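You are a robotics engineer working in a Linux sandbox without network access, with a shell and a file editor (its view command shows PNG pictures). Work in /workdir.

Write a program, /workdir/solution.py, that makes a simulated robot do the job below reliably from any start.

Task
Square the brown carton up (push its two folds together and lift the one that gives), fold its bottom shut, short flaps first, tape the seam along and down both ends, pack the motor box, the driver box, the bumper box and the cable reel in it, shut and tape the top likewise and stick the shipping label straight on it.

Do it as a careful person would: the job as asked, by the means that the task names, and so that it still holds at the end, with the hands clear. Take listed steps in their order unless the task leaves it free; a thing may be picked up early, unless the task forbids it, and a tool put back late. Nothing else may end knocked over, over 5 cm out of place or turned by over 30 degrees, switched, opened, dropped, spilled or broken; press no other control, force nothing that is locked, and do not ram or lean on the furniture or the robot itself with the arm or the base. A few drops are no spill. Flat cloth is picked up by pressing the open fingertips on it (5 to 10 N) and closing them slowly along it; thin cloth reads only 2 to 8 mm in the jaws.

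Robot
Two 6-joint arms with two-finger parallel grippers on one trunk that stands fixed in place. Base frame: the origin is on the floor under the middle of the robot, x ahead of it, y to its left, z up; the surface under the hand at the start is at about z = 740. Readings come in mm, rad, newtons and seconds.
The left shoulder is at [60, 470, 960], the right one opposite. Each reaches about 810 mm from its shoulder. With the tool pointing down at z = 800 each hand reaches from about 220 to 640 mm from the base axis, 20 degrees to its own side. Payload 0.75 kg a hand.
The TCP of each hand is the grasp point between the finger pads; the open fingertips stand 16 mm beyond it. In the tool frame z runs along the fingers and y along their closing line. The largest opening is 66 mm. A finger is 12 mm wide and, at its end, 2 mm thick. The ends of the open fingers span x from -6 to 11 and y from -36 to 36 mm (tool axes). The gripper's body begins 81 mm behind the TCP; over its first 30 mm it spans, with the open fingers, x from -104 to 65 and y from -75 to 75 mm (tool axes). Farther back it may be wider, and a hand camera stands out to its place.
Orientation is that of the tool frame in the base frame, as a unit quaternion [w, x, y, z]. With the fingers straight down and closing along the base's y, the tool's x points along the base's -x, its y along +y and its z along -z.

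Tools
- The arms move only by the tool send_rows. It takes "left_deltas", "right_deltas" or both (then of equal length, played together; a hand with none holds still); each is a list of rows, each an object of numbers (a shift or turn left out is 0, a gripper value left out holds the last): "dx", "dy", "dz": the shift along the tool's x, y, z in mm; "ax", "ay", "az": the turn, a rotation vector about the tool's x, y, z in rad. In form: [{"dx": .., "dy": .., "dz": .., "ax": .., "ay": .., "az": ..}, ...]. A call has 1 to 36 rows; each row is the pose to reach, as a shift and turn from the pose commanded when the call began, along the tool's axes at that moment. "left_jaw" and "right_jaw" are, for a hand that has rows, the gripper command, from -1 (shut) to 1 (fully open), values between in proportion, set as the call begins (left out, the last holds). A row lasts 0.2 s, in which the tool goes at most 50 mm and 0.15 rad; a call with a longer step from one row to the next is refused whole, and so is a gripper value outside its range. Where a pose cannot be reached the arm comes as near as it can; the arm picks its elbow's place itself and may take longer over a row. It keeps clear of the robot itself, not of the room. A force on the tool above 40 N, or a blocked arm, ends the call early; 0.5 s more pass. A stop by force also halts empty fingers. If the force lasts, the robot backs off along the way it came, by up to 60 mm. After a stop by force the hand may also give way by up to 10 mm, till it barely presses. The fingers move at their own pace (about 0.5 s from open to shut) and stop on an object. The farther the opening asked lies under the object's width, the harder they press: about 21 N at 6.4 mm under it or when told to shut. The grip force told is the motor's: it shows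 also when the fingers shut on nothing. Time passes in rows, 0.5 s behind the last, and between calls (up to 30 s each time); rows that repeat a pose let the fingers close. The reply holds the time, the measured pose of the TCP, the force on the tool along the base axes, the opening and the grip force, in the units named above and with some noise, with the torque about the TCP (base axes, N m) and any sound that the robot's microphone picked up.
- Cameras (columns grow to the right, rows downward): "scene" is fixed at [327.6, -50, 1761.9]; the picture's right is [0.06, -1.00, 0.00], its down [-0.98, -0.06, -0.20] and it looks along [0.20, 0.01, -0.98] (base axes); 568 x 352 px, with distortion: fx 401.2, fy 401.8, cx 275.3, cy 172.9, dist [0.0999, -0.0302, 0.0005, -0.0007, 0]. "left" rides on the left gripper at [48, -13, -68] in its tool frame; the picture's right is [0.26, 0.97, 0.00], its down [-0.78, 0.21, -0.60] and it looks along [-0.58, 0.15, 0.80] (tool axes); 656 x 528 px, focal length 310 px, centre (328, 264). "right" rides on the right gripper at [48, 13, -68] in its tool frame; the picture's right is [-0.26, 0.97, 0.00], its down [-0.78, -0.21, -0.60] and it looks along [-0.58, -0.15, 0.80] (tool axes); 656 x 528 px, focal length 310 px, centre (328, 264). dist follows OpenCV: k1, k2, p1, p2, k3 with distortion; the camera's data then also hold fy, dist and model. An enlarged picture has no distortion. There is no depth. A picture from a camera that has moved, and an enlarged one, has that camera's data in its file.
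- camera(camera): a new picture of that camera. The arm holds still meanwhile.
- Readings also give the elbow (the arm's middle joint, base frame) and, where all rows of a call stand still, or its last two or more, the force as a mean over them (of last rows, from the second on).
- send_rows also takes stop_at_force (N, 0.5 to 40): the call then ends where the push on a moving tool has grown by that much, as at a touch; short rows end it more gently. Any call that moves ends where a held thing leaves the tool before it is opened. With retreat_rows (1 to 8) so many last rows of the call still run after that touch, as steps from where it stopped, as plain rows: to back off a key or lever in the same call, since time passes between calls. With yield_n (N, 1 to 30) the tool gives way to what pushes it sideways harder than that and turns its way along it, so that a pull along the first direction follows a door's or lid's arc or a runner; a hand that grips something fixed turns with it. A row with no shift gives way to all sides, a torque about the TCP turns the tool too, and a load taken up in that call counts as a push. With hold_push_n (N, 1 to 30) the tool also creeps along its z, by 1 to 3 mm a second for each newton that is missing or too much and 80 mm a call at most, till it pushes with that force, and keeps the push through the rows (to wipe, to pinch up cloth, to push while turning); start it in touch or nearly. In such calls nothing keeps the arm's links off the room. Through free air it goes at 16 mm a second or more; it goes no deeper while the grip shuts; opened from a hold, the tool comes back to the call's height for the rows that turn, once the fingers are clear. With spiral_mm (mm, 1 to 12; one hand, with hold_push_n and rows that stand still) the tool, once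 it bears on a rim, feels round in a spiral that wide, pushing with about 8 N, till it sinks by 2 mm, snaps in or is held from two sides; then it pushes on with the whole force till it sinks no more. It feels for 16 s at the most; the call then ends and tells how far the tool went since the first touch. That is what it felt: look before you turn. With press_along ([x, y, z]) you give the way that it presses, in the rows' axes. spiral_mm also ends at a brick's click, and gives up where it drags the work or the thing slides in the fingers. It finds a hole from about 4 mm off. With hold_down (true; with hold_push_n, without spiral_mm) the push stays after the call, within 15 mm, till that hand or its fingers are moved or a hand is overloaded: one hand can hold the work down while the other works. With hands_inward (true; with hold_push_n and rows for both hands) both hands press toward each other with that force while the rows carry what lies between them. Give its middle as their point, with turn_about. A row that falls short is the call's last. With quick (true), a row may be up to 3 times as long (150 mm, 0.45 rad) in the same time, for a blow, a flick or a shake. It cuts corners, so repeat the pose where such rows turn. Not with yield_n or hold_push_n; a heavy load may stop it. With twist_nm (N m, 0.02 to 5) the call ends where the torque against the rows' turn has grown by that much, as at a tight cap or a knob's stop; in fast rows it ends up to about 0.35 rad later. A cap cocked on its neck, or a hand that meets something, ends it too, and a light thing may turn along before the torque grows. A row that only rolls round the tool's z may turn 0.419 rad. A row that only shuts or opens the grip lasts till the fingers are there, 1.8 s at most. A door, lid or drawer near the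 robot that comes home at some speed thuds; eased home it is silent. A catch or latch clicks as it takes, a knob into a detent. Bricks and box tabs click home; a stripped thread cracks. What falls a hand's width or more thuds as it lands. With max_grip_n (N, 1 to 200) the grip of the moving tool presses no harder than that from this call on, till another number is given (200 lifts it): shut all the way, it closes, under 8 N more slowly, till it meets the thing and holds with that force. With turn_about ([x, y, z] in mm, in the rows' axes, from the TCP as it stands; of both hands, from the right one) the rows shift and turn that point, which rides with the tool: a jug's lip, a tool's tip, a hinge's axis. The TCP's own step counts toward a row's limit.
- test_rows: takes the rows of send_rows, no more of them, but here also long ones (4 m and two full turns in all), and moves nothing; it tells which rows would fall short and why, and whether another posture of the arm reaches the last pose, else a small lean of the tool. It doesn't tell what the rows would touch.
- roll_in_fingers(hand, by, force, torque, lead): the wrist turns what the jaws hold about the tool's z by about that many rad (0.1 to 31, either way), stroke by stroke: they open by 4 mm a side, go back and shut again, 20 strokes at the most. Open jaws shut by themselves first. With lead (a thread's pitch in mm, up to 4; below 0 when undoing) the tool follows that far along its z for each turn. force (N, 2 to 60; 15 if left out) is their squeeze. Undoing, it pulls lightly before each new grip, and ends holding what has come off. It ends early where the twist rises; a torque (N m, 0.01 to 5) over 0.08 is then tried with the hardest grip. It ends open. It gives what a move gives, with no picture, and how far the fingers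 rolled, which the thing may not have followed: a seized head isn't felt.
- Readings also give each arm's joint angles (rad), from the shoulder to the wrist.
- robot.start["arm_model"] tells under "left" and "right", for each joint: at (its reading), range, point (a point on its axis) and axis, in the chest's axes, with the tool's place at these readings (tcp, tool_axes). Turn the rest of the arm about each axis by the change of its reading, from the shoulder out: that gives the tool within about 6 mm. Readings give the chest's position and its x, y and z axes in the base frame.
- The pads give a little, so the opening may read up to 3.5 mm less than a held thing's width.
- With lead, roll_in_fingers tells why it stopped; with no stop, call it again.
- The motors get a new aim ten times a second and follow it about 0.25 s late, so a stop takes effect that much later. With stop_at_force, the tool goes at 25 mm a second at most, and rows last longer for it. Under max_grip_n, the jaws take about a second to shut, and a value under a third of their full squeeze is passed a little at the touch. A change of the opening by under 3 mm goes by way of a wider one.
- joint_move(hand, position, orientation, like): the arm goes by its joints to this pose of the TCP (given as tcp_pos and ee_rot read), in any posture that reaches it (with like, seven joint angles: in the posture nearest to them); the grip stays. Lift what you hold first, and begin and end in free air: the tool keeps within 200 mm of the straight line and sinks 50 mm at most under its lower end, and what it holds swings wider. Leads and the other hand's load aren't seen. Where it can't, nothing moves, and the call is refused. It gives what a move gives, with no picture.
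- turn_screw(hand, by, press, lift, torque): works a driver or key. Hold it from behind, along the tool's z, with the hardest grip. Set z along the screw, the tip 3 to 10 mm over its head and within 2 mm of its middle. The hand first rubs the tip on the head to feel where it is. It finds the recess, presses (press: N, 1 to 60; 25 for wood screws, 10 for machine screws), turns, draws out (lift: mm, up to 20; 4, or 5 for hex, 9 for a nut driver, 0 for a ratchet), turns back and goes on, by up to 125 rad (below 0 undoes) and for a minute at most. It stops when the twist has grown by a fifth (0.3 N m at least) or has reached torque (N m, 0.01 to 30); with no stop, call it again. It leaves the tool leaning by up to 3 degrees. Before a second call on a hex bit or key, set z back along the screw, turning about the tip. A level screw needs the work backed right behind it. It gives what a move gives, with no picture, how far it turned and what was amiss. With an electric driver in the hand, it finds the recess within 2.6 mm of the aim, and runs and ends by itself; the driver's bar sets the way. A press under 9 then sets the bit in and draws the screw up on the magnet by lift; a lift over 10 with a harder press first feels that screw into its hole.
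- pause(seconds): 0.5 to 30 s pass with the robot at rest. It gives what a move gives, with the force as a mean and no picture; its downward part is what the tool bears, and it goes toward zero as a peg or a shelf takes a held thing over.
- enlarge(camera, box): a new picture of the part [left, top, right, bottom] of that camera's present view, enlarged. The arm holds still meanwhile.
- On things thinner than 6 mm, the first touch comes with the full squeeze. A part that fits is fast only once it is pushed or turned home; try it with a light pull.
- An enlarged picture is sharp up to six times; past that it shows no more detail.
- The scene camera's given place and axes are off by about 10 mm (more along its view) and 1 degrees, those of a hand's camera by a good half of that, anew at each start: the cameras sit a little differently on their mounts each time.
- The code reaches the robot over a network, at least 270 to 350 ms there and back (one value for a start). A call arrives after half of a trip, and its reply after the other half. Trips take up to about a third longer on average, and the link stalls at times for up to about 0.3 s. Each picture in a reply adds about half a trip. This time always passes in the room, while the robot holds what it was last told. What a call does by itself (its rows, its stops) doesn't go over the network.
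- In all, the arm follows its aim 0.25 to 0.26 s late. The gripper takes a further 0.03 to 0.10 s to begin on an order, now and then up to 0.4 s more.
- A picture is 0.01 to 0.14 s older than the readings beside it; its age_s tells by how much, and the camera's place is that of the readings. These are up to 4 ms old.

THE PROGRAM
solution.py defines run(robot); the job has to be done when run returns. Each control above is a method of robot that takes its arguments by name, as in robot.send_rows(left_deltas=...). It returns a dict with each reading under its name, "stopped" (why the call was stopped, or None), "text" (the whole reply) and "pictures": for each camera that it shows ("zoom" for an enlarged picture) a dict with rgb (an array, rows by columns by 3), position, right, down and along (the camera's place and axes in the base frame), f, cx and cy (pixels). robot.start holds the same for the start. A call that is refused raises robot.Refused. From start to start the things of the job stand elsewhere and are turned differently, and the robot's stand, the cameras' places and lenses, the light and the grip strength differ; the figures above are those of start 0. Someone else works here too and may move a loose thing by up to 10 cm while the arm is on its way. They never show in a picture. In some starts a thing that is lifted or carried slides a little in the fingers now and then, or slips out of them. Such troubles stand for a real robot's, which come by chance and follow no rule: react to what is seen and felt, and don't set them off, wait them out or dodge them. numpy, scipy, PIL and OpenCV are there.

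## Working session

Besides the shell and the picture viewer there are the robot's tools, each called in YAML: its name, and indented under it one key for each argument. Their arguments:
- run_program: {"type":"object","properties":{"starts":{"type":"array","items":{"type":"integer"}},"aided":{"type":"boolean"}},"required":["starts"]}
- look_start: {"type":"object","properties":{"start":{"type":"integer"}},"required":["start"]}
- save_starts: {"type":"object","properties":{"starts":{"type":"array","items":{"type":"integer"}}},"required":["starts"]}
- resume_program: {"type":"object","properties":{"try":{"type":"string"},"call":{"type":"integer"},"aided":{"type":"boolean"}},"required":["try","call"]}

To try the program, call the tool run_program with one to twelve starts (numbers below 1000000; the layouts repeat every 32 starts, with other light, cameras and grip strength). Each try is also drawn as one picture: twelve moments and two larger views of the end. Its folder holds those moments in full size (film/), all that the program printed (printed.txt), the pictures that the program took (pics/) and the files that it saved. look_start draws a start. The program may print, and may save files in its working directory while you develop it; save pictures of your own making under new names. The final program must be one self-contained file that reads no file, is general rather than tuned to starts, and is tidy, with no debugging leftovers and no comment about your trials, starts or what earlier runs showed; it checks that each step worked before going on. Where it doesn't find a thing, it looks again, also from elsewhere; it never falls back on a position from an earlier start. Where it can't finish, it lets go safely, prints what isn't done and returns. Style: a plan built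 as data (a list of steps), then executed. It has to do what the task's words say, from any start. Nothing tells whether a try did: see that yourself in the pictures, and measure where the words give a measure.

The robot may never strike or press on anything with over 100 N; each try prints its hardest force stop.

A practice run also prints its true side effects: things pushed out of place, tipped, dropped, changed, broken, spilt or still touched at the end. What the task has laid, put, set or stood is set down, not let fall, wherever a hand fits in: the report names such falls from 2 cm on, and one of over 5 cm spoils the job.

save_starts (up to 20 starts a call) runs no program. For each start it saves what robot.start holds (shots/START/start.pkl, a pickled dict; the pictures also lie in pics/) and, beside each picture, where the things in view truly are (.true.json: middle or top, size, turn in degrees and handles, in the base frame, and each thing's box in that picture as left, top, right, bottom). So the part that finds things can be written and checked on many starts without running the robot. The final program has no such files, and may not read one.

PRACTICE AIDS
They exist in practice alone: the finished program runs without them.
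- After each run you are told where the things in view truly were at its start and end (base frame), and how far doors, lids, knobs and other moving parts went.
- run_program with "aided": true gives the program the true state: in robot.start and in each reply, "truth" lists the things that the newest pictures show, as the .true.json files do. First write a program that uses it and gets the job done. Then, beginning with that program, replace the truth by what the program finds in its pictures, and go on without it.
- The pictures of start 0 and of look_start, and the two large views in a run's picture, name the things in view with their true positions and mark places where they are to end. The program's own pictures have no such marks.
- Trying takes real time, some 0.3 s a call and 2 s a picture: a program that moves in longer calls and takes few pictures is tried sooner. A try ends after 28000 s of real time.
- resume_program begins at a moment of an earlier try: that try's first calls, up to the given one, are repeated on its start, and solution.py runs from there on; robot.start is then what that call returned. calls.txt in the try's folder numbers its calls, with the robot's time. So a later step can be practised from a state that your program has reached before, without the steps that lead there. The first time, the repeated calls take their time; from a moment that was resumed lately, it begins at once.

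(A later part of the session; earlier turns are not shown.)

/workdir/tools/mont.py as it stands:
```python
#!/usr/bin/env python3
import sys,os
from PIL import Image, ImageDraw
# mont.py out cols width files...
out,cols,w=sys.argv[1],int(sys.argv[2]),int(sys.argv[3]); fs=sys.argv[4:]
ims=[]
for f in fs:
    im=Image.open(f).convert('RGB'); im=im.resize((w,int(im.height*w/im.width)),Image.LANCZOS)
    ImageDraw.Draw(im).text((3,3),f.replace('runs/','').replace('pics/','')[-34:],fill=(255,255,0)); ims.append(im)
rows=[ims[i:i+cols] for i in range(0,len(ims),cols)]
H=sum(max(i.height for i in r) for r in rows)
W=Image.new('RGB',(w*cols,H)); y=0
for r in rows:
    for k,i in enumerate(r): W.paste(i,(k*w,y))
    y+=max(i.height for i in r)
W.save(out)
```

```bash
cd /workdir && ls && sed -n '/^def main/,$p' solution.py
```

```text
__pycache__
dev
pics
runs
shots
solution.py
src
start0
tools
v
def main(robot):
    b=Dev(robot,prev=('039_start10',116)); F=face(b.mem['K']); grip=b.mem['grip']
    gun=lambda *a: gunpose(F,grip,*a); P=lambda x,z: dict(right=F[:3,:3]@vec(x,0,z))
    def see(): b.hlook('left',apply(F,(100,0,20)),130); guninfo(b); print([ (k,v) for k,v in b.reading.items() if 'ound' in k or 'heard' in k])
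    b.move(right=gun(145,0,20),speed=40)
    b.move(right=gun(135,-45,0),speed=40); b.move(right=gun(124,-45,0),speed=15,push=P(-4,0),rest=12,tag='wall0'); roller(b,F)
    b.move(right=gun(124,-8,0),speed=12,push=P(-4,0)); roller(b,F); b.move(right=gun(128,30,0),speed=20,tag='lift'); see()
    b.move(right=gun(75,25,0),speed=40); b.move(right=gun(75,14,0),speed=15,push=P(0,-14),rest=15,tag='hard')
    b.move(right=gun(40,14,0),speed=12,push=P(0,-14),tag='roll'); b.move(right=gun(20,35,0),speed=20); see()
    if not dry(b): grip=regrip(b)
    b.move(right=gun(80,25,-20),speed=40); b.move(right=gun(80,14,-20),speed=15,push=P(0,-6))
    b.move(right=[gun(80,14,a) for a in range(-15,58,6)],turn=10,push=P(0,-5),rest=10,tag='rock'); roller(b,F); see()
    b.move(right=[gun(80-(55-a),14,a) for a in range(55,0,-6)],turn=15,push=P(0,-5),tag='back'); b.move(right=gun(10,40,0),speed=20,tag='lift'); see()
    b.move(right=gun(10,60,0,-70),speed=30,tag='aside'); look(b,size=300)
```

```bash
cd /workdir && cat src/a_core.py && cat dev/dbg.py && cat tools/mk.sh tools/last.sh
```

```text
import re
import numpy as np
import cv2
from scipy.optimize import least_squares
from scipy.spatial.transform import Rotation

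# ---------------------------------------------------------------- geometry (mm; angles in degrees unless named q)

X, Y, Z = np.eye(3)
inv, norm = np.linalg.inv, np.linalg.norm


def vec(*values):
    return np.array(values, float)


def unit(v):
    return np.asarray(v, float) / norm(v)


def sin(degrees):
    return np.sin(np.radians(degrees))


def cos(degrees):
    return np.cos(np.radians(degrees))


def heading(v):
    return np.degrees(np.arctan2(v[1], v[0]))


def wrap(degrees, period=360):
    return (degrees + period / 2) % period - period / 2


def rot(axis, degrees):
    return Rotation.from_rotvec(unit(axis) * np.radians(degrees)).as_matrix()


def frame(z, x=None, y=None):
    """Rotation with this z axis, and with its x or y axis as near as can be to the one given."""
    z = unit(z)
    x = np.cross(y, z) if x is None else x - z * np.dot(x, z)
    return np.column_stack([unit(x), np.cross(z, unit(x)), z])


def pose(position=(0, 0, 0), rotation=np.eye(3)):
    matrix = np.eye(4)
    matrix[:3, :3], matrix[:3, 3] = rotation, position
    return matrix


def flat_pose(x, y, z, yaw):
    return pose((x, y, z), rot(Z, yaw))


def small_pose(six):
    return pose(six[:3], Rotation.from_rotvec(six[3:]).as_matrix())


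def apply(matrix, points):
    return np.asarray(points, float) @ matrix[:3, :3].T + matrix[:3, 3]


def raised(matrix, height):
    return pose(height * Z) @ matrix


def backed(matrix, distance):
    return matrix @ pose(-distance * Z)


def between(a, b, t):
    turn = Rotation.from_matrix(a[:3, :3].T @ b[:3, :3]).as_rotvec()
    return pose((1 - t) * a[:3, 3] + t * b[:3, 3], a[:3, :3] @ Rotation.from_rotvec(t * turn).as_matrix())


def gap(a, b):
    """Distance and angle between two poses."""
    cosine = (np.trace(a[:3, :3].T @ b[:3, :3]) - 1) / 2
    return norm(a[:3, 3] - b[:3, 3]), np.degrees(np.arccos(np.clip(cosine, -1, 1)))


def rx(q):
    c, s = np.cos(q), np.sin(q)
    return np.array([[1, 0, 0], [0, c, -s], [0, s, c]])


def ry(q):
    c, s = np.cos(q), np.sin(q)
    return np.array([[c, 0, s], [0, 1, 0], [-s, 0, c]])


def rz(q):
    c, s = np.cos(q), np.sin(q)
    return np.array([[c, -s, 0], [s, c, 0], [0, 0, 1]])


class Trouble(Exception):
    """A step did not go as it should."""


# ---------------------------------------------------------------- the arms

HANDS = ('left', 'right')
TABLE = 740.0
UPPER_ARM, FOREARM, HAND_LENGTH = 305.9, 300.0, 199.8
ELBOW_CRANK = np.arctan2(60, 300)
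WRIST_TO_TOOL = np.array([[0, 0, 1.0], [0, 1, 0], [-1, 0, 0]])
Q_MIN = vec(-3.054, -1.815, 0.035, -3.054, -1.833, -3.054)
Q_MAX = vec(3.054, 1.222, 3.107, 3.054, 2.199, 3.054)
STIFFNESS = vec(80, 250, 210, 80, 45, 11) * 1000  # N mm per rad
TIP = 16.0  # how far the fingertips stand beyond the TCP


class Arm:
    """Kinematics of one arm, with the errors of its joints' zeros, its sag and its friction."""

    def __init__(self, name):
        self.name = name
        self.side = 1 if name == 'left' else -1
        self.shoulder = vec(60, 470 * self.side, 960)
        self.q_error, self.base_error = np.zeros(6), np.zeros(3)
        self.mount = pose((48, -13 * self.side, -68),
                          frame(vec(-0.58, 0.15 * self.side, 0.80), x=vec(0.26 * self.side, 0.97, 0)))
        self.load = (0.0, np.zeros(3))  # weight held, and where it acts in the tool frame
        self.goal = self.q_goal = self.sent = None  # pose wanted, readings wanted, pose last commanded
        self.rub = np.zeros(6)  # the way that each joint last moved
        self.trim = np.zeros(6)  # what the joints have been seen to lack
        self.push = np.zeros(3)
        self.adrift = False  # the pose last commanded is known only roughly

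    def chain(self, q):
        """Tool pose, joint axes and points on them, as the robot reckons them from its readings."""
        s = -self.side
        waist = rz(s * q[0])
        elbow = self.shoulder + waist @ ry(q[1] + ELBOW_CRANK)[:, 2] * UPPER_ARM
        fore = waist @ ry(q[1] + q[2] - np.pi / 2)
        wrist = elbow + fore[:, 0] * FOREARM
        rolled = fore @ rx(s * q[3])
        hand = rolled @ ry(q[4]) @ rx(s * q[5])
        axes = np.array([s * Z, waist[:, 1], waist[:, 1], s * fore[:, 0], rolled[:, 1], s * hand[:, 0]])
        points = np.array([self.shoulder, self.shoulder, elbow, wrist, wrist, wrist])
        return pose(wrist + hand[:, 0] * HAND_LENGTH, hand @ WRIST_TO_TOOL), axes, points

    def true_pose(self, q):
        return pose(self.base_error) @ self.chain(q + self.q_error)[0]

    def postures(self, target):
        """Joint readings at which the tool truly has this pose: wrist bent down, then wrist bent up."""
        s = -self.side
        wrist = target[:3, 3] - self.base_error - target[:3, 2] * HAND_LENGTH - self.shoulder
        reach = norm(wrist)
        if not 100 < reach < UPPER_ARM + FOREARM - 2:
            return []
        waist = np.arctan2(wrist[1], wrist[0])
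        q1 = (np.arctan2(np.hypot(*wrist[:2]), wrist[2]) - ELBOW_CRANK
              - np.arccos((UPPER_ARM ** 2 + reach ** 2 - FOREARM ** 2) / (2 * UPPER_ARM * reach)))
        q2 = ELBOW_CRANK + np.arccos((reach ** 2 - UPPER_ARM ** 2 - FOREARM ** 2) / (2 * UPPER_ARM * FOREARM))
        rest = (rz(waist) @ ry(q1 + q2 - np.pi / 2)).T @ target[:3, :3] @ WRIST_TO_TOOL.T
        bend = np.arccos(np.clip(rest[0, 0], -1, 1))
        return [vec(s * waist, q1, q2, s * np.arctan2(k * rest[1, 0], -k * rest[2, 0]), k * bend,
                    s * np.arctan2(k * rest[0, 1], k * rest[0, 2])) - self.q_error for k in (1, -1)]

    def solve(self, target, near, wrist_up=None):
        options = self.postures(target)
        if not options:
            raise Trouble(f'the {self.name} arm cannot reach {np.round(target[:3, 3])}')
        if wrist_up is not None:
            return options[wrist_up]
        return min(options, key=lambda q: np.abs(q - near).sum())

    def command(self, q, push):
        """The pose to command so that the joints come to q and the tool exerts this force."""
        self.rub = np.clip(self.rub + (q - self.q_goal) / 0.004, -1, 1)
        self.trim *= np.exp(-np.abs(q - self.q_goal).max() / 0.3)
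        self.q_goal = q
        tool, axes, points = self.chain(q)
        upper, fore, along, across = (axes @ np.cross(v, -Z) for v in (
            unit(points[2] - points[1]), unit(points[3] - points[2]), tool[:3, 2], tool[:3, 0]))
        sag = (vec(0, 17, 0, 0, 0, 0) * upper + vec(0, 12.3, 9.9, 0, 0, 0) * fore
               + vec(0, 3, 3.6, 10.5, 6.8, 0) * along + vec(0, -1.3, 1.5, -1.6, -2.5, 0) * across) / 1000
        weight, where = self.load
        sag -= weight * np.cross(axes, apply(tool, where) - points)[:, 2] / STIFFNESS
        effort = np.cross(axes, tool[:3, 3] - points) @ push / STIFFNESS - sag
        friction = vec(4.6, 3.6, 6.3, 5, 3.8, 7.4) / 1000 + vec(0, 0.48, 0.45, 0, 0, 0) * np.abs(effort)
        return self.chain(q + effort + friction * self.rub + self.trim)[0]


class View:
    """A picture, and the place and lens of the camera that took it."""

    def __init__(self, picture, place):
        self.rgb, self.place = picture['rgb'], place
        self.focal = vec(picture['f'], picture.get('fy') or picture['f'])
        self.centre = vec(picture['cx'], picture['cy'])
        self.dist = np.zeros(5) if picture.get('dist') is None else vec(*picture['dist'])

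    def distort(self, x, y):
        k1, k2, p1, p2, k3 = self.dist
        r = np.minimum(x * x + y * y, 2)
        gain = 1 + r * (k1 + r * (k2 + r * k3))
        return np.stack([x * gain + 2 * p1 * x * y + p2 * (r + 2 * x * x),
                         y * gain + 2 * p2 * x * y + p1 * (r + 2 * y * y)], -1)

    def pixels(self, points):
        local = apply(inv(self.place), points)
        depth = np.maximum(local[..., 2], 1.0)
        return self.centre + self.focal * self.distort(local[..., 0] / depth, local[..., 1] / depth)

    def rays(self, pixels):
        wanted = (np.asarray(pixels, float) - self.centre) / self.focal
        plain = wanted.copy()
        for _ in range(8):
            plain += wanted - self.distort(plain[..., 0], plain[..., 1])
        return plain @ self.place[:3, :2].T + self.place[:3, 2]

    def at_height(self, pixels, z):
        rays = self.rays(pixels)
        return self.place[:3, 3] + rays * ((z - self.place[2, 3]) / rays[..., 2])[..., None]


class Rig:
    """The robot, spoken to in true poses."""

    def __init__(self, robot):
        self.robot, self.reading = robot, robot.start
        self.arms = {name: Arm(name) for name in HANDS}
        self.scene_error = np.eye(4)
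        for name in HANDS:
            self.adopt(name)

    def call(self, tool, **arguments):
        reply = getattr(self.robot, tool)(**arguments)
        if 'left_tcp_pos' in reply:
            self.reading = reply
        return reply

    def q(self, hand):
        return np.delete(self.reading[hand + '_joint angles'], 2)

    def where(self, hand):
        return self.arms[hand].true_pose(self.q(hand))

    def width(self, hand):
        return self.reading[hand + '_width']

    def adopt(self, hand):
        """Take the place that the arm has got to as its goal."""
        arm = self.arms[hand]
        arm.q_goal, arm.goal, arm.push = self.q(hand), self.where(hand), np.zeros(3)
        arm.sent, arm.adrift = arm.command(arm.q_goal, arm.push), True

    def jump(self, hand, target, wrist_up=False):
        """Go through free air by the joints."""
        arm = self.arms[hand]
        q = arm.postures(target)[wrist_up]
        arm.goal, arm.push, arm.sent = target, np.zeros(3), arm.command(q, np.zeros(3))
        arm.adrift = False
        turn = np.roll(Rotation.from_matrix(arm.sent[:3, :3]).as_quat(), 1)
        return self.call('joint_move', hand=hand, position=arm.sent[:3, 3].tolist(), orientation=turn.tolist(),
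                         like=np.insert(q, 2, 0).tolist())

    def move(self, speed=160, turn=32, rest=0, push=None, holding=False, **options):
        """Take left= and right= through their poses in step; push= gives the forces to end with."""
        paths = {hand: options.pop(hand) for hand in HANDS if hand in options}
        paths = {hand: path if isinstance(path, list) else [path] for hand, path in paths.items()}
        legs = max(map(len, paths.values()))
        paths = {hand: [self.arms[hand].goal] + path + path[-1:] * (legs - len(path)) for hand, path in paths.items()}
        rows = []
        for leg in range(legs):
            size = max(np.max(np.divide(gap(*path[leg:leg + 2]), (speed, turn))) for path in paths.values())
            count = max(1, int(np.ceil(size / 0.2 - 1e-6)))
            rows += [{hand: between(*path[leg:leg + 2], (i + 1) / count) for hand, path in paths.items()}
                     for i in range(count)]
        forces = {hand: np.linspace(self.arms[hand].push, (push or {}).get(hand, np.zeros(3)), min(len(rows), 4) + 1)[1:]
                  for hand in paths}
        rows += rows[-1:] * rest
        first = 0
        while first < len(rows):
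            for hand in paths:
                arm = self.arms[hand]
                origin, deltas = inv(arm.sent), []
                for i in range(first, min(first + 36, len(rows))):
                    arm.goal, arm.push = rows[i][hand], forces[hand][min(i, len(forces[hand]) - 1)]
                    wanted = arm.command(arm.solve(arm.goal, arm.q_goal), arm.push)
                    arm.sent = between(arm.sent, wanted, 1 / max(1, *np.divide(gap(arm.sent, wanted), (49, 8.4))))
                    step = origin @ arm.sent
                    values = [*step[:3, 3], *Rotation.from_matrix(step[:3, :3]).as_rotvec()]
                    deltas.append(dict(zip(('dx', 'dy', 'dz', 'ax', 'ay', 'az'), map(float, values))))
                options[hand + '_deltas'] = deltas
            stopped = self.call('send_rows', **options)['stopped']
            if stopped:
                for hand in paths:
                    self.adopt(hand)
                if holding or 'held thing' not in stopped:
                    raise Trouble(f'a move was stopped: {stopped}')
            first += max(1, int(re.search(r'\d+|$', stopped).group() or 36)) if stopped else 36

    def travel(self, wrist_up=False, **options):
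        """Take left= and right= to their poses with all joints turning evenly."""
        ends = {hand: (self.arms[hand].q_goal, self.arms[hand].solve(options[hand], vec(0, 0, 0, 0, 0, 0), wrist_up))
                for hand in HANDS if hand in options}
        for count in (1, 2, 3, 4, 6, 8, 10, 12, 15, 18, 22, 27, 33, 40, 50, 65, 90):
            for hand, (first, last) in ends.items():
                options[hand] = [self.arms[hand].true_pose(q) for q in np.linspace(first, last, count + 1)]
            if all(np.all(np.less(gap(a, b), (40, 7))) for hand in ends for a, b in zip(options[hand], options[hand][1:])):
                break
        self.move(speed=200, turn=35, **options)
        for hand in ends:
            if self.arms[hand].adrift:
                self.jump(hand, self.arms[hand].goal, wrist_up)

    def settle(self, *hands, within=0.8):
        """In free air, work off what is left between the goal and the readings."""
        for _ in range(4):
            off = [hand for hand in hands if gap(self.where(hand), self.arms[hand].goal)[0] > within]
            if not off:
                break
            for hand in off:
                arm = self.arms[hand]
                lack = np.clip(arm.q_goal - self.q(hand), -0.015, 0.015)
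                clear = np.abs(lack) > 0.0007
                arm.trim += lack * clear * np.where(lack * arm.rub > 0, np.abs(arm.rub) > 0.9, 0.5)
                arm.rub = np.where(clear, np.sign(lack), arm.rub)
            self.move(**{hand: self.arms[hand].goal for hand in off})

    def jaws(self, rest=2, **options):
        """Set the openings of left= and right=, in mm."""
        for hand in HANDS:
            if hand in options:
                options[hand + '_jaw'] = float(np.clip(options[hand] / 33 - 1, -1, 1))
                options[hand] = self.arms[hand].goal
        self.move(rest=rest, push={hand: arm.push for hand, arm in self.arms.items()}, **options)

    def view(self, camera, box=None):
        if box is None:
            picture = self.call('camera', camera=camera)['pictures'][camera]
        else:
            picture = self.call('enlarge', camera=camera, box=[int(v) for v in box])['pictures']['zoom']
        if camera in HANDS:
            return View(picture, self.where(camera) @ self.arms[camera].mount)
        return self.scene_view(picture)

    def scene_view(self, picture):
        told = pose(picture['position'], frame(vec(*picture['along']), x=vec(*picture['right'])))
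        return View(picture, told @ self.scene_error)

    def close_up(self, point, size):
        """An enlarged scene picture that shows size mm around this point."""
        whole = self.scene_view(self.robot.start['pictures']['scene'])
        limit = vec(*whole.rgb.shape[1::-1])
        share = min(1, size * whole.focal[0] / apply(inv(whole.place), point)[2] / limit[1])
        corner = np.clip(whole.pixels(point) - share * limit / 2, 0, (1 - share) * limit)
        return self.view('scene', [*corner, *(corner + share * limit)])

# ================= development helpers
import os, pickle, time, re
np.set_printoptions(precision=1, suppress=True, linewidth=200)
START = int(re.search(r'start(\d+)', os.getcwd()).group(1)) if 'start' in os.getcwd() else 0
VAR = START // 32
KNOWN = {0: ([-21.5,-4.5,4.5,70,-12,0],[-.5,3.6,1],[2,.5,2,-6.3,-41,0],[-7.6,.3,1]),
         9: ([-2,-2.3,3,9.4,39.7,0],[8.7,.5,0],[-3,-.6,.9,11.4,18.5,0],[4.2,-.5,.3]),
         10: ([-19,1,2,44,7,0],[2,1.7,2],[7,10,0,-29,10,0],[0,1.4,6])}
class Dev(Rig):
    def __init__(s, robot, prev=None, known=True):
        s.n = 0; s.log = {}; s.truth = {}; s.fresh = {}; s.mem = {}; s.t0 = time.time(); s.quiet = False
        Rig.__init__(s, robot)
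        if prev:
            d = pickle.load(open(f'/workdir/runs/{prev[0]}/state.pkl', 'rb'))
            s.n = prev[1]; s.log = {k: v for k, v in d.items() if k <= prev[1]}
            arms, s.mem, s.reading, s.truth, s.scene_error, s.first = pickle.loads(d[prev[1]])
            for h in HANDS: s.arms[h].__dict__.update(arms[h])
            robot.start.setdefault('pictures', {}); robot.start['pictures']['scene'] = dict(s.first, rgb=np.zeros((352, 568, 3), np.uint8))
        else:
            s.first = {k: v for k, v in robot.start['pictures']['scene'].items() if k != 'rgb'}
            f = f'/workdir/dev/cal/{START % 32}.pkl'
            k = pickle.load(open(f, 'rb')) if os.path.exists(f) else KNOWN.get(START % 32)
            if known and k:
                for h, a, b in (('left', k[0], k[1]), ('right', k[2], k[3])):
                    s.arms[h].q_error = vec(*a) / 1000; s.arms[h].base_error = vec(*b); s.adopt(h)
        s.see(robot.start)
        if not prev:
            for h in HANDS: s.jump(h, raised(s.where(h), 15))
    def see(s, r):
        if r.get('truth'): s.fresh = {t['name']: t for t in r['truth']}; s.truth.update(s.fresh)
    def call(s, tool, **k):
        r = Rig.call(s, tool, **k); s.n += 1; s.see(r)
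        if getattr(s.robot, 'dry', False) is True:
            for h in HANDS: s.reading[h + '_joint angles'] = np.insert(s.arms[h].q_goal, 2, 0)
        elif re.search('short|reach|clear', r.get('text', '')): print('   TEXT', s.n, ' '.join(l for l in r['text'].splitlines() if re.search('short|reach|clear', l))[:300])
        s.save(); return r
    def save(s):
        s.log[s.n] = pickle.dumps(({h: s.arms[h].__dict__ for h in HANDS}, s.mem, {k: v for k, v in s.reading.items() if k not in ('pictures', 'truth', 'text', 'arm_model')}, s.truth, s.scene_error, s.first))
        global LAST; LAST = s
    def show(s, tag='', hands=HANDS):
        o = f"[{s.n} t={s.reading['time']:.0f}] {tag}"
        for h in hands:
            m = s.where(h); g = s.arms[h].goal
            o += f" |{h[0]} p{np.round(m[:3,3]).astype(int)} e{m[:3,3]-g[:3,3]} F{np.round(s.reading[h+'_ft_force']).astype(int)} w{s.width(h)}"
        print(re.sub(r'\[ +', '[', re.sub(' +', ' ', o)))
    def move(s, tag=None, **k):
        hands = [h for h in HANDS if h in k]
        try: Rig.move(s, **k)
        except Trouble as e:
            s.save(); s.show('STOP ' + str(tag), hands); raise
        if tag is not None: s.show(tag, hands)
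    def hlook(s, h, p, size=200):
        v = View(dict(rgb=None, f=310, cx=328, cy=264), s.where(h) @ s.arms[h].mount)
        u = v.pixels(p); hh = size / 2 * 310 / apply(inv(v.place), p)[2]; ww = hh * 656 / 528
        return s.view(h, [max(0, u[0] - ww), max(0, u[1] - hh), min(656, u[0] + ww), min(528, u[1] + hh)])
    def carton(s, pos=False):
        o = '   '
        for n, t in sorted(s.fresh.items()):
            if not n.startswith('brown'): continue
            k = ''.join(w[0] for w in n[13:].replace(' flap', '').replace('bottom', 'B').replace('top', 'T').split())
            o += f" {k}:" + (f"{t['now']:.0f}" if 'now' in t else f"y{t.get('yaw')}t{t.get('tilt')}")
            if pos or 'now' not in t: o += str([int(x) for x in t.get('centre', t.get('top'))]).replace(' ', '')
        print(o)
    def peek(s, p=(430, -150, 800), size=450, pos=False):
        s.close_up(vec(*p), size); s.carton(pos)
_solve = Arm.solve
def solve(self, target, near, wrist_up=None):
    q = _solve(self, target, near, wrist_up)
    if wrist_up is not None: return q
    if (q < Q_MIN + .02).any() or (q > Q_MAX - .02).any() or np.abs(q - near).max() > .6: print('LIMIT/JUMP', self.name, target[:3, 3], np.round(q, 2).tolist(), np.round(near, 2).tolist())
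    return q
Arm.solve = solve
def tip(p, R, off=(0, 0, TIP)): return pose(p, R) @ pose(-vec(*off))
def lean(az, tilt): return vec(cos(az) * sin(tilt), sin(az) * sin(tilt), -cos(tilt))
DOWN = frame(-Z, y=Y)
def run(robot):
    try: main(robot)
    except Exception:
        import traceback; print('\n'.join(l[:170] for l in traceback.format_exc().splitlines() if l.strip()[:1] not in '^~')[-600:])
    try: pickle.dump(LAST.log, open('state.pkl', 'wb'))
    except Exception as e: print(e)
    print(' ' * 3000)
def guninfo(b, tag=''):
    g = b.fresh.get('red tape gun')
    if not g: return print('   no gun')
    I = inv(b.where('right') @ inv(b.mem['grip']))
    print('   gun', tag, 'centre', apply(I, g['centre']) + (36.5, 9.5, 0), 'handle', apply(I, g['handles'][0]) + (130, 26.4, 0), 'yaw', g['yaw'], 'tilt', g['tilt'], [n for n in b.fresh if 'tape' in n and 'gun' not in n])
def regrip(b):
    g = b.fresh['red tape gun']; I = inv(b.where('right')); c, h = apply(I, g['centre']), apply(I, g['handles'][0])
    x = unit((c - h) * (1, 0, 1)); y = Y * np.sign(b.mem['grip'][1, 1]); R = np.column_stack([x, y, np.cross(x, y)])
    b.mem['grip'] = inv(pose((c + h) / 2, R) @ pose((83.2, 18, 0))); print('   grip', b.mem['grip'][:3, 3], b.mem['grip'][:3, 2] * 100)
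    return b.mem['grip']
def aim(b, h, eye, target, x=-Z):
    m = b.arms[h].mount; v = unit(m[:3, 2] - 0.3 * m[:3, 1]); R = frame(vec(*target) - eye, x=x) @ frame(v, x=X).T
    return pose(eye - R @ m[:3, 3], R)
SIDES = ('left', 'back', 'right', 'front')
def true_carton(b):
    """K pose (x to left wall, y to back wall, z to top), wall angle, flap angles"""
    T = b.fresh; n = 'brown carton '
    th = [T[n + k + ' wall']['now'] if k != 'back' else 180 - T[n + k + ' wall']['now'] for k in SIDES[:3] if n + k + ' wall' in T]
    if not th: return b.mem.get('K', pose((450, -150, 864))), 90, {}
    th = th[0]; u = vec(-cos(th), sin(th), 0); m = vec(sin(th), cos(th), 0)
    mid = dict(left=110 * X + 2 * m, right=-110 * X - 2 * m, back=75 * u + 2 * Y, front=-75 * u - 2 * Y)
    A, B, fl = [], [], {}
    for k in SIDES:
        for e, s in (('bottom', -1), ('top', 1)):
            t = T.get(f'{n}{k} {e} flap')
            if t: A.append(mid[k] + s * Z * (44 if k in ('left', 'right') else 48)); B.append(t['pivot']); fl[k[0] + e[0].upper()] = t['now']
        t = T.get(f'{n}{k} wall' if k != 'front' else n[:-1])
        if t: A.append(mid[k]); B.append(t['centre'])
    A, B = np.array(A), np.array(B); R = Rotation.align_vectors(B - B.mean(0), A - A.mean(0))[0].as_matrix()
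    return pose(B.mean(0) - R @ A.mean(0), R), th, fl
def dry(b): return getattr(b.robot, 'dry', False) is True
def look(b, p=(450, -150, 850), size=480):
    b.close_up(vec(*p), size); K, th, fl = true_carton(b)
    if getattr(b.robot, 'dry', False) is True: return b.mem.get('K', K)
    print('   K', np.round(K[:3, 3], 1).tolist(), 'x', np.round(K[:3, 0], 2).tolist(), 'z', np.round(K[:3, 2], 2).tolist(), 'th', th, ' '.join(f'{k}{v:.0f}' for k, v in fl.items() if abs(v) > 1.5), [n for n in b.fresh if 'tape' in n and 'gun' not in n] or '')
    b.mem['K'] = K; b.save()
    return K
def hand(az, tilt, spin): return rot(vec(sin(az), -cos(az), 0), tilt) @ rot(Z, spin) @ DOWN
def face(K, z=None):
    x = K[:3, 0] * np.sign(K[0, 0]); return flat_pose(*K[:2, 3], K[2, 3] + 48 if z is None else z, heading(x))
ROLLER = vec(105, -61, 0)
def gunpose(F, grip, x, z, a=0, y=0): return F @ pose((x, y, z), rot(Y, a) @ np.column_stack([-Z, X, -Y])) @ pose(-ROLLER) @ grip
def roller(b, F): 
    M = inv(F) @ b.where('right') @ inv(b.mem['grip']); print('   roller', apply(M, ROLLER), 'axis', M[:3, 2] * 57.3)
#!/bin/bash
# mk.sh START : solution.py = src + dev helpers + stdin, then dry run
cd /workdir; cat src/[a-y]_*.py dev/dbg.py > solution.py; tee dev/exp.py >> solution.py; for s in "$@"; do python3 tools/dry.py $s; done
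#!/bin/bash
# last.sh cols width [sed range] : logs of the newest run (all its starts, or S=start) and a montage of its pictures
cd /workdir; N=$(ls runs | tail -1 | cut -c1-3); date +%T; F=""; rm -f v/a.png
for R in runs/${N}_start${S:-*}; do echo $R; grep -v '^ *$' $R/printed.txt | cut -c1-${W:-260}; F="$F $(ls $R/pics/*.png | grep -v '/000_' | sed -n "${3:-1,99p}")"; done
[ -n "${F// /}" ] && tools/mont.py v/a.png ${1:-4} ${2:-400} $F
```

resume_program:
  try: "039_start10"
  call: 116
  aided: true

```text
start 10: the program ran to its end; ended at 314 s after 21 calls; force stops 0; side effects: spares carton back bottom is still touched; spares carton front bottom is still touched; spares gun is still touched; picture: runs/041_start10/film.png
truly, at the start (base frame, mm): brown carton middle [470.0, -125.0, 742.0], turned -90.0 degrees; motor box middle [311.0, 81.0, 759.0], turned -171.0 degrees; brown carton inside top [428.0, -125.0, 818.0], turned -90.0 degrees; driver box middle [320.0, 238.0, 751.0], turned 98.0 degrees; bumper box middle [414.0, 36.0, 756.0], turned -30.0 degrees; cable reel middle [467.0, 207.0, 757.0], turned -19.0 degrees; shipping label middle [600.0, 100.0, 815.0], turned -90.0 degrees; brown carton left bottom flap middle [388.0, -90.0, 748.0], turned to 0.0 degrees (shut 90.0, open 0.0); brown carton front bottom flap middle [384.0, -125.0, 742.0], turned to 0.0 degrees (shut 90.0, open 0.0); brown carton back bottom flap middle [384.0, -275.0, 751.0], turned to 0.0 degrees (shut 90.0, open 0.0); brown carton left wall middle [470.0, -90.0, 748.0], turned to 2.0 degrees (shut 90.0, open 0.0); brown carton back wall middle [470.0, -275.0, 751.0], turned to 178.0 degrees (shut 90.0, open 0.0); label feeder middle [626.0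, 100.0, 777.0], turned -90.0 degrees; brown carton left top flap middle [552.0, -90.0, 748.0], turned to 0.0 degrees (shut 90.0, open 0.0); brown carton front top flap middle [556.0, -125.0, 742.0], turned to 0.0 degrees (shut 90.0, open 0.0); brown carton back top flap middle [556.0, -275.0, 751.0], turned to 0.0 degrees (shut 90.0, open 0.0)
truly, at the end (base frame, mm): brown carton middle [471.0, -75.0, 864.0], turned 145.0 degrees; motor box middle [311.0, 81.0, 759.0], turned -171.0 degrees; brown carton inside top [427.0, -138.0, 906.0], turned 145.0 degrees; driver box middle [320.0, 238.0, 751.0], turned 98.0 degrees; bumper box middle [417.0, 51.0, 756.0], turned -15.0 degrees; cable reel middle [467.0, 207.0, 757.0], turned -19.0 degrees; shipping label middle [600.0, 100.0, 815.0], turned -90.0 degrees; brown carton right bottom flap middle [364.0, -96.0, 908.0], turned to 90.5 degrees (shut 90.0, open 0.0); red tape gun middle [435.0, -228.0, 1110.0], turned 143.0 degrees; brown carton right wall middle [333.0, -73.0, 864.0], turned to 88.2 degrees (shut 90.0, open 0.0); brown carton back bottom flap middle [402.0, -167.0, 912.0], turned to 90.4 degrees (shut 90.0, open 0.0); brown carton front bottom flap middle [449.0, -106.0, 912.0], turned to 90.3 degrees (shut 90.0, open 0.0); brown carton back wall middle [380.0, -199.0, 864.0], turned to 91.8 degrees (shut 90.0, open 0.0); brown carton left bottom flap middle [487.0, -178.0, 908.0], turned to 90.5 degrees (shut 90.0, open 0.0); brown carton back top flap middle [380.0, -198.0, 778.0], turned to 0.6 degrees (shut 90.0, open 0.0); brown carton left wall middle [517.0, -200.0, 864.0], turned to 88.2 degrees (shut 90.0, open 0.0)
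truly, parts that move: brown carton left bottom flap turns from 90 (shut) to 0 (open) degrees: 0 at the start, 0 to 90.6 on the way, 90.5 at the end; brown carton front bottom flap turns from 90 (shut) to 0 (open) degrees: 0 at the start, 0 to 90.4 on the way, 90.3 at the end; brown carton back bottom flap turns from 90 (shut) to 0 (open) degrees: 0 at the start, 0 to 90.4 on the way, 90.4 at the end; brown carton left wall turns from 90 (shut) to 0 (open) degrees: 2 at the start, 2 to 88.2 on the way, 88.2 at the end; brown carton back wall turns from 90 (shut) to 0 (open) degrees: 178 at the start, 91.8 to 178 on the way, 91.8 at the end; brown carton left top flap turns from 90 (shut) to 0 (open) degrees: 0 at the start, 0 to 0 on the way, 0 at the end; brown carton front top flap turns from 90 (shut) to 0 (open) degrees: 0 at the start, 0 to 0 on the way, 0 at the end; brown carton back top flap turns from 90 (shut) to 0 (open) degrees: 0 at the start, 0 to 0.8 on the way, 0.6 at the end
```

```bash
cd /workdir && tools/last.sh 3 480 2,99p
```

```text
16:54:12
runs/041_start10
[119 t=266] wall0 |r p[554 -223 1036] e[-3.6 4. -2.9] F[10 1 -4] w21.8
   roller [119.6  -0.8 -48. ] axis [  1.  -57.3   0.5]
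   roller [120.4  -0.9  -8.1] axis [  1.2 -57.3   0.6]
[121 t=273] lift |r p[561 -229 1118] e[0.8 0.3 4.9] F[-6 -1 -8] w21.8
   gun  centre [ 0.7  1.9 -0. ] handle [ 0.9 -0.1 -0.1] yaw -15.0 tilt 91 []
[]
[124 t=280] hard |r p[514 -198 1095] e[-3.2 0.5 -2.3] F[4 1 12] w21.8
[125 t=284] roll |r p[490 -185 1096] e[1.4 -5.9 -1.7] F[6 0 12] w21.8
   gun  centre [0.4 1.2 0.8] handle [-0.2  2.8  0.5] yaw 149.0 tilt 90 []
[('heard', 'rip')]
   grip [-66.6 -27.7  -2.1] [ 65.8   0.  -75.3]
[131 t=302] rock |r p[626 -275 989] e[0.5 -1.9 -2.4] F[-10 0 1] w21.8
   roller [79.7 -0.8 16.2] axis [ -0.5 -57.3   0.8]
   gun  centre [-0.5 -2.  -1.6] handle [-0.7 -1.8 -1.9] yaw 146.0 tilt 90 []
[]
[133 t=307] back |r p[478 -172 1095] e[0.1 -0.8 -1.8] F[8 3 2] w22.1
[134 t=310] lift |r p[464 -161 1125] e[1.8 -0.7 1.1] F[2 -1 -9] w22.1
   gun  centre [ 0.6 -1.3 -0. ] handle [ 0.1  1.5 -0. ] yaw 140.0 tilt 90 []
[]
[136 t=314] aside |r p[422 -218 1142] e[-0.2 -0.5 -1.4] F[6 4 -1] w22.1
   K [425.3, -136.8, 864.0] x [0.82, -0.57, 0.0] z [0.0, -0.0, -1.0] th 88.2 lB90 bB90 rB90 fB90 
```

View /workdir/v/a.png

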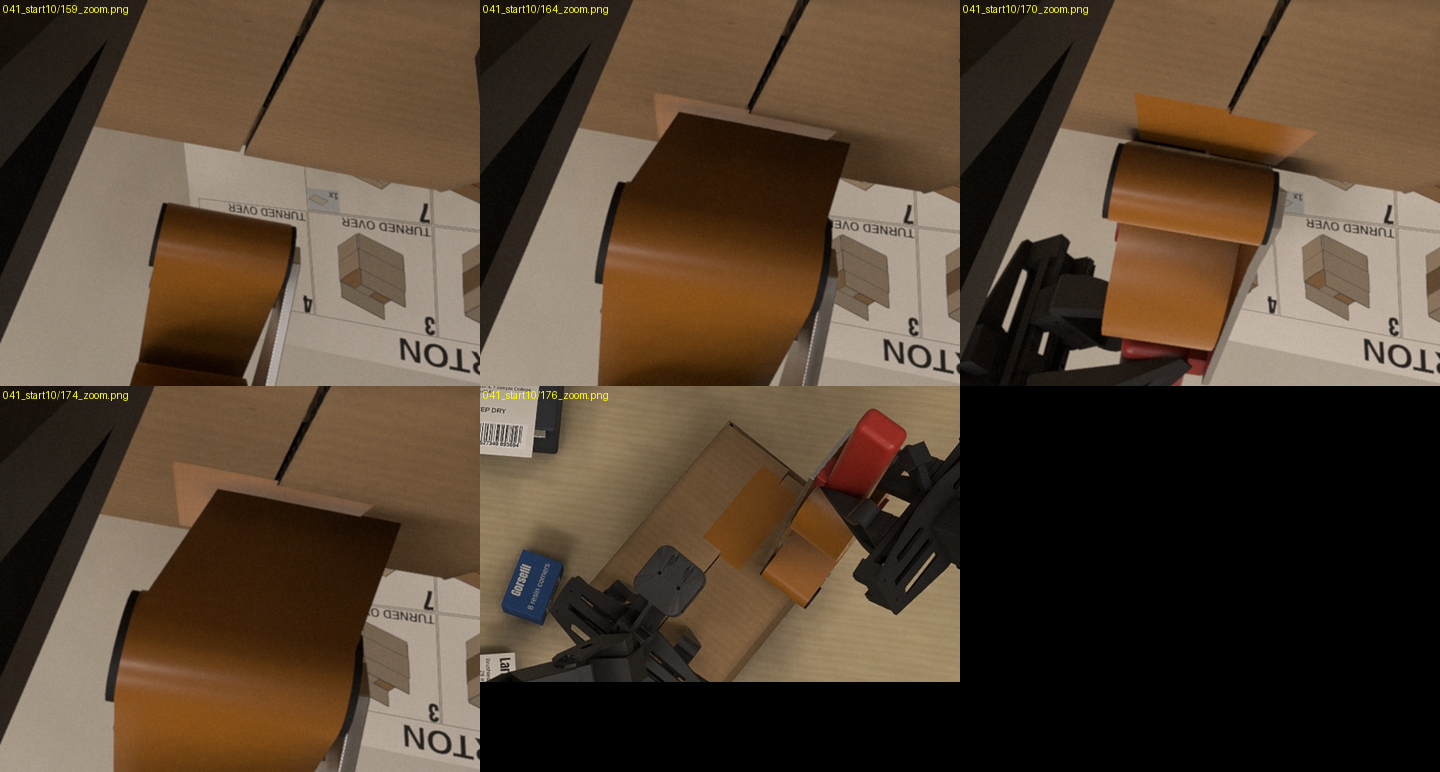

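```bash
cd /workdir && tail -25 runs/041_start10/calls.txt | cut -c1-220; ls runs/041_start10 runs/041_start10/film runs/041_start10/pics
```

```text
113 253.9 s send_rows
114 254.2 s enlarge
115 257.8 s send_rows
116 258.1 s enlarge
117 259.6 s send_rows
118 262.3 s send_rows
119 266.2 s send_rows
120 270.3 s send_rows
121 273.1 s send_rows
122 273.5 s enlarge
123 275.9 s send_rows
124 280.5 s send_rows
125 284.3 s send_rows
126 286.8 s send_rows
127 287.1 s enlarge
128 288.8 s send_rows
129 290.4 s send_rows
130 298.5 s send_rows
131 301.9 s send_rows
132 302.1 s enlarge
133 307.0 s send_rows
134 309.6 s send_rows
135 309.9 s enlarge
136 313.5 s send_rows
137 313.8 s enlarge
runs/041_start10:
calls.txt
film
film.png
pics
printed.txt
solution.py
state.pkl

runs/041_start10/film:
00_258s.png
01_258s.png
02_273s.png
03_273s.png
04_273s.png
05_289s.png
06_289s.png
07_307s.png
08_307s.png
09_307s.png
10_314s.png
11_314s.png

runs/041_start10/pics:
152_zoom.json
152_zoom.png
159_zoom.json
159_zoom.png
164_zoom.json
164_zoom.png
170_zoom.json
170_zoom.png
174_zoom.json
174_zoom.png
176_zoom.json
176_zoom.png
```

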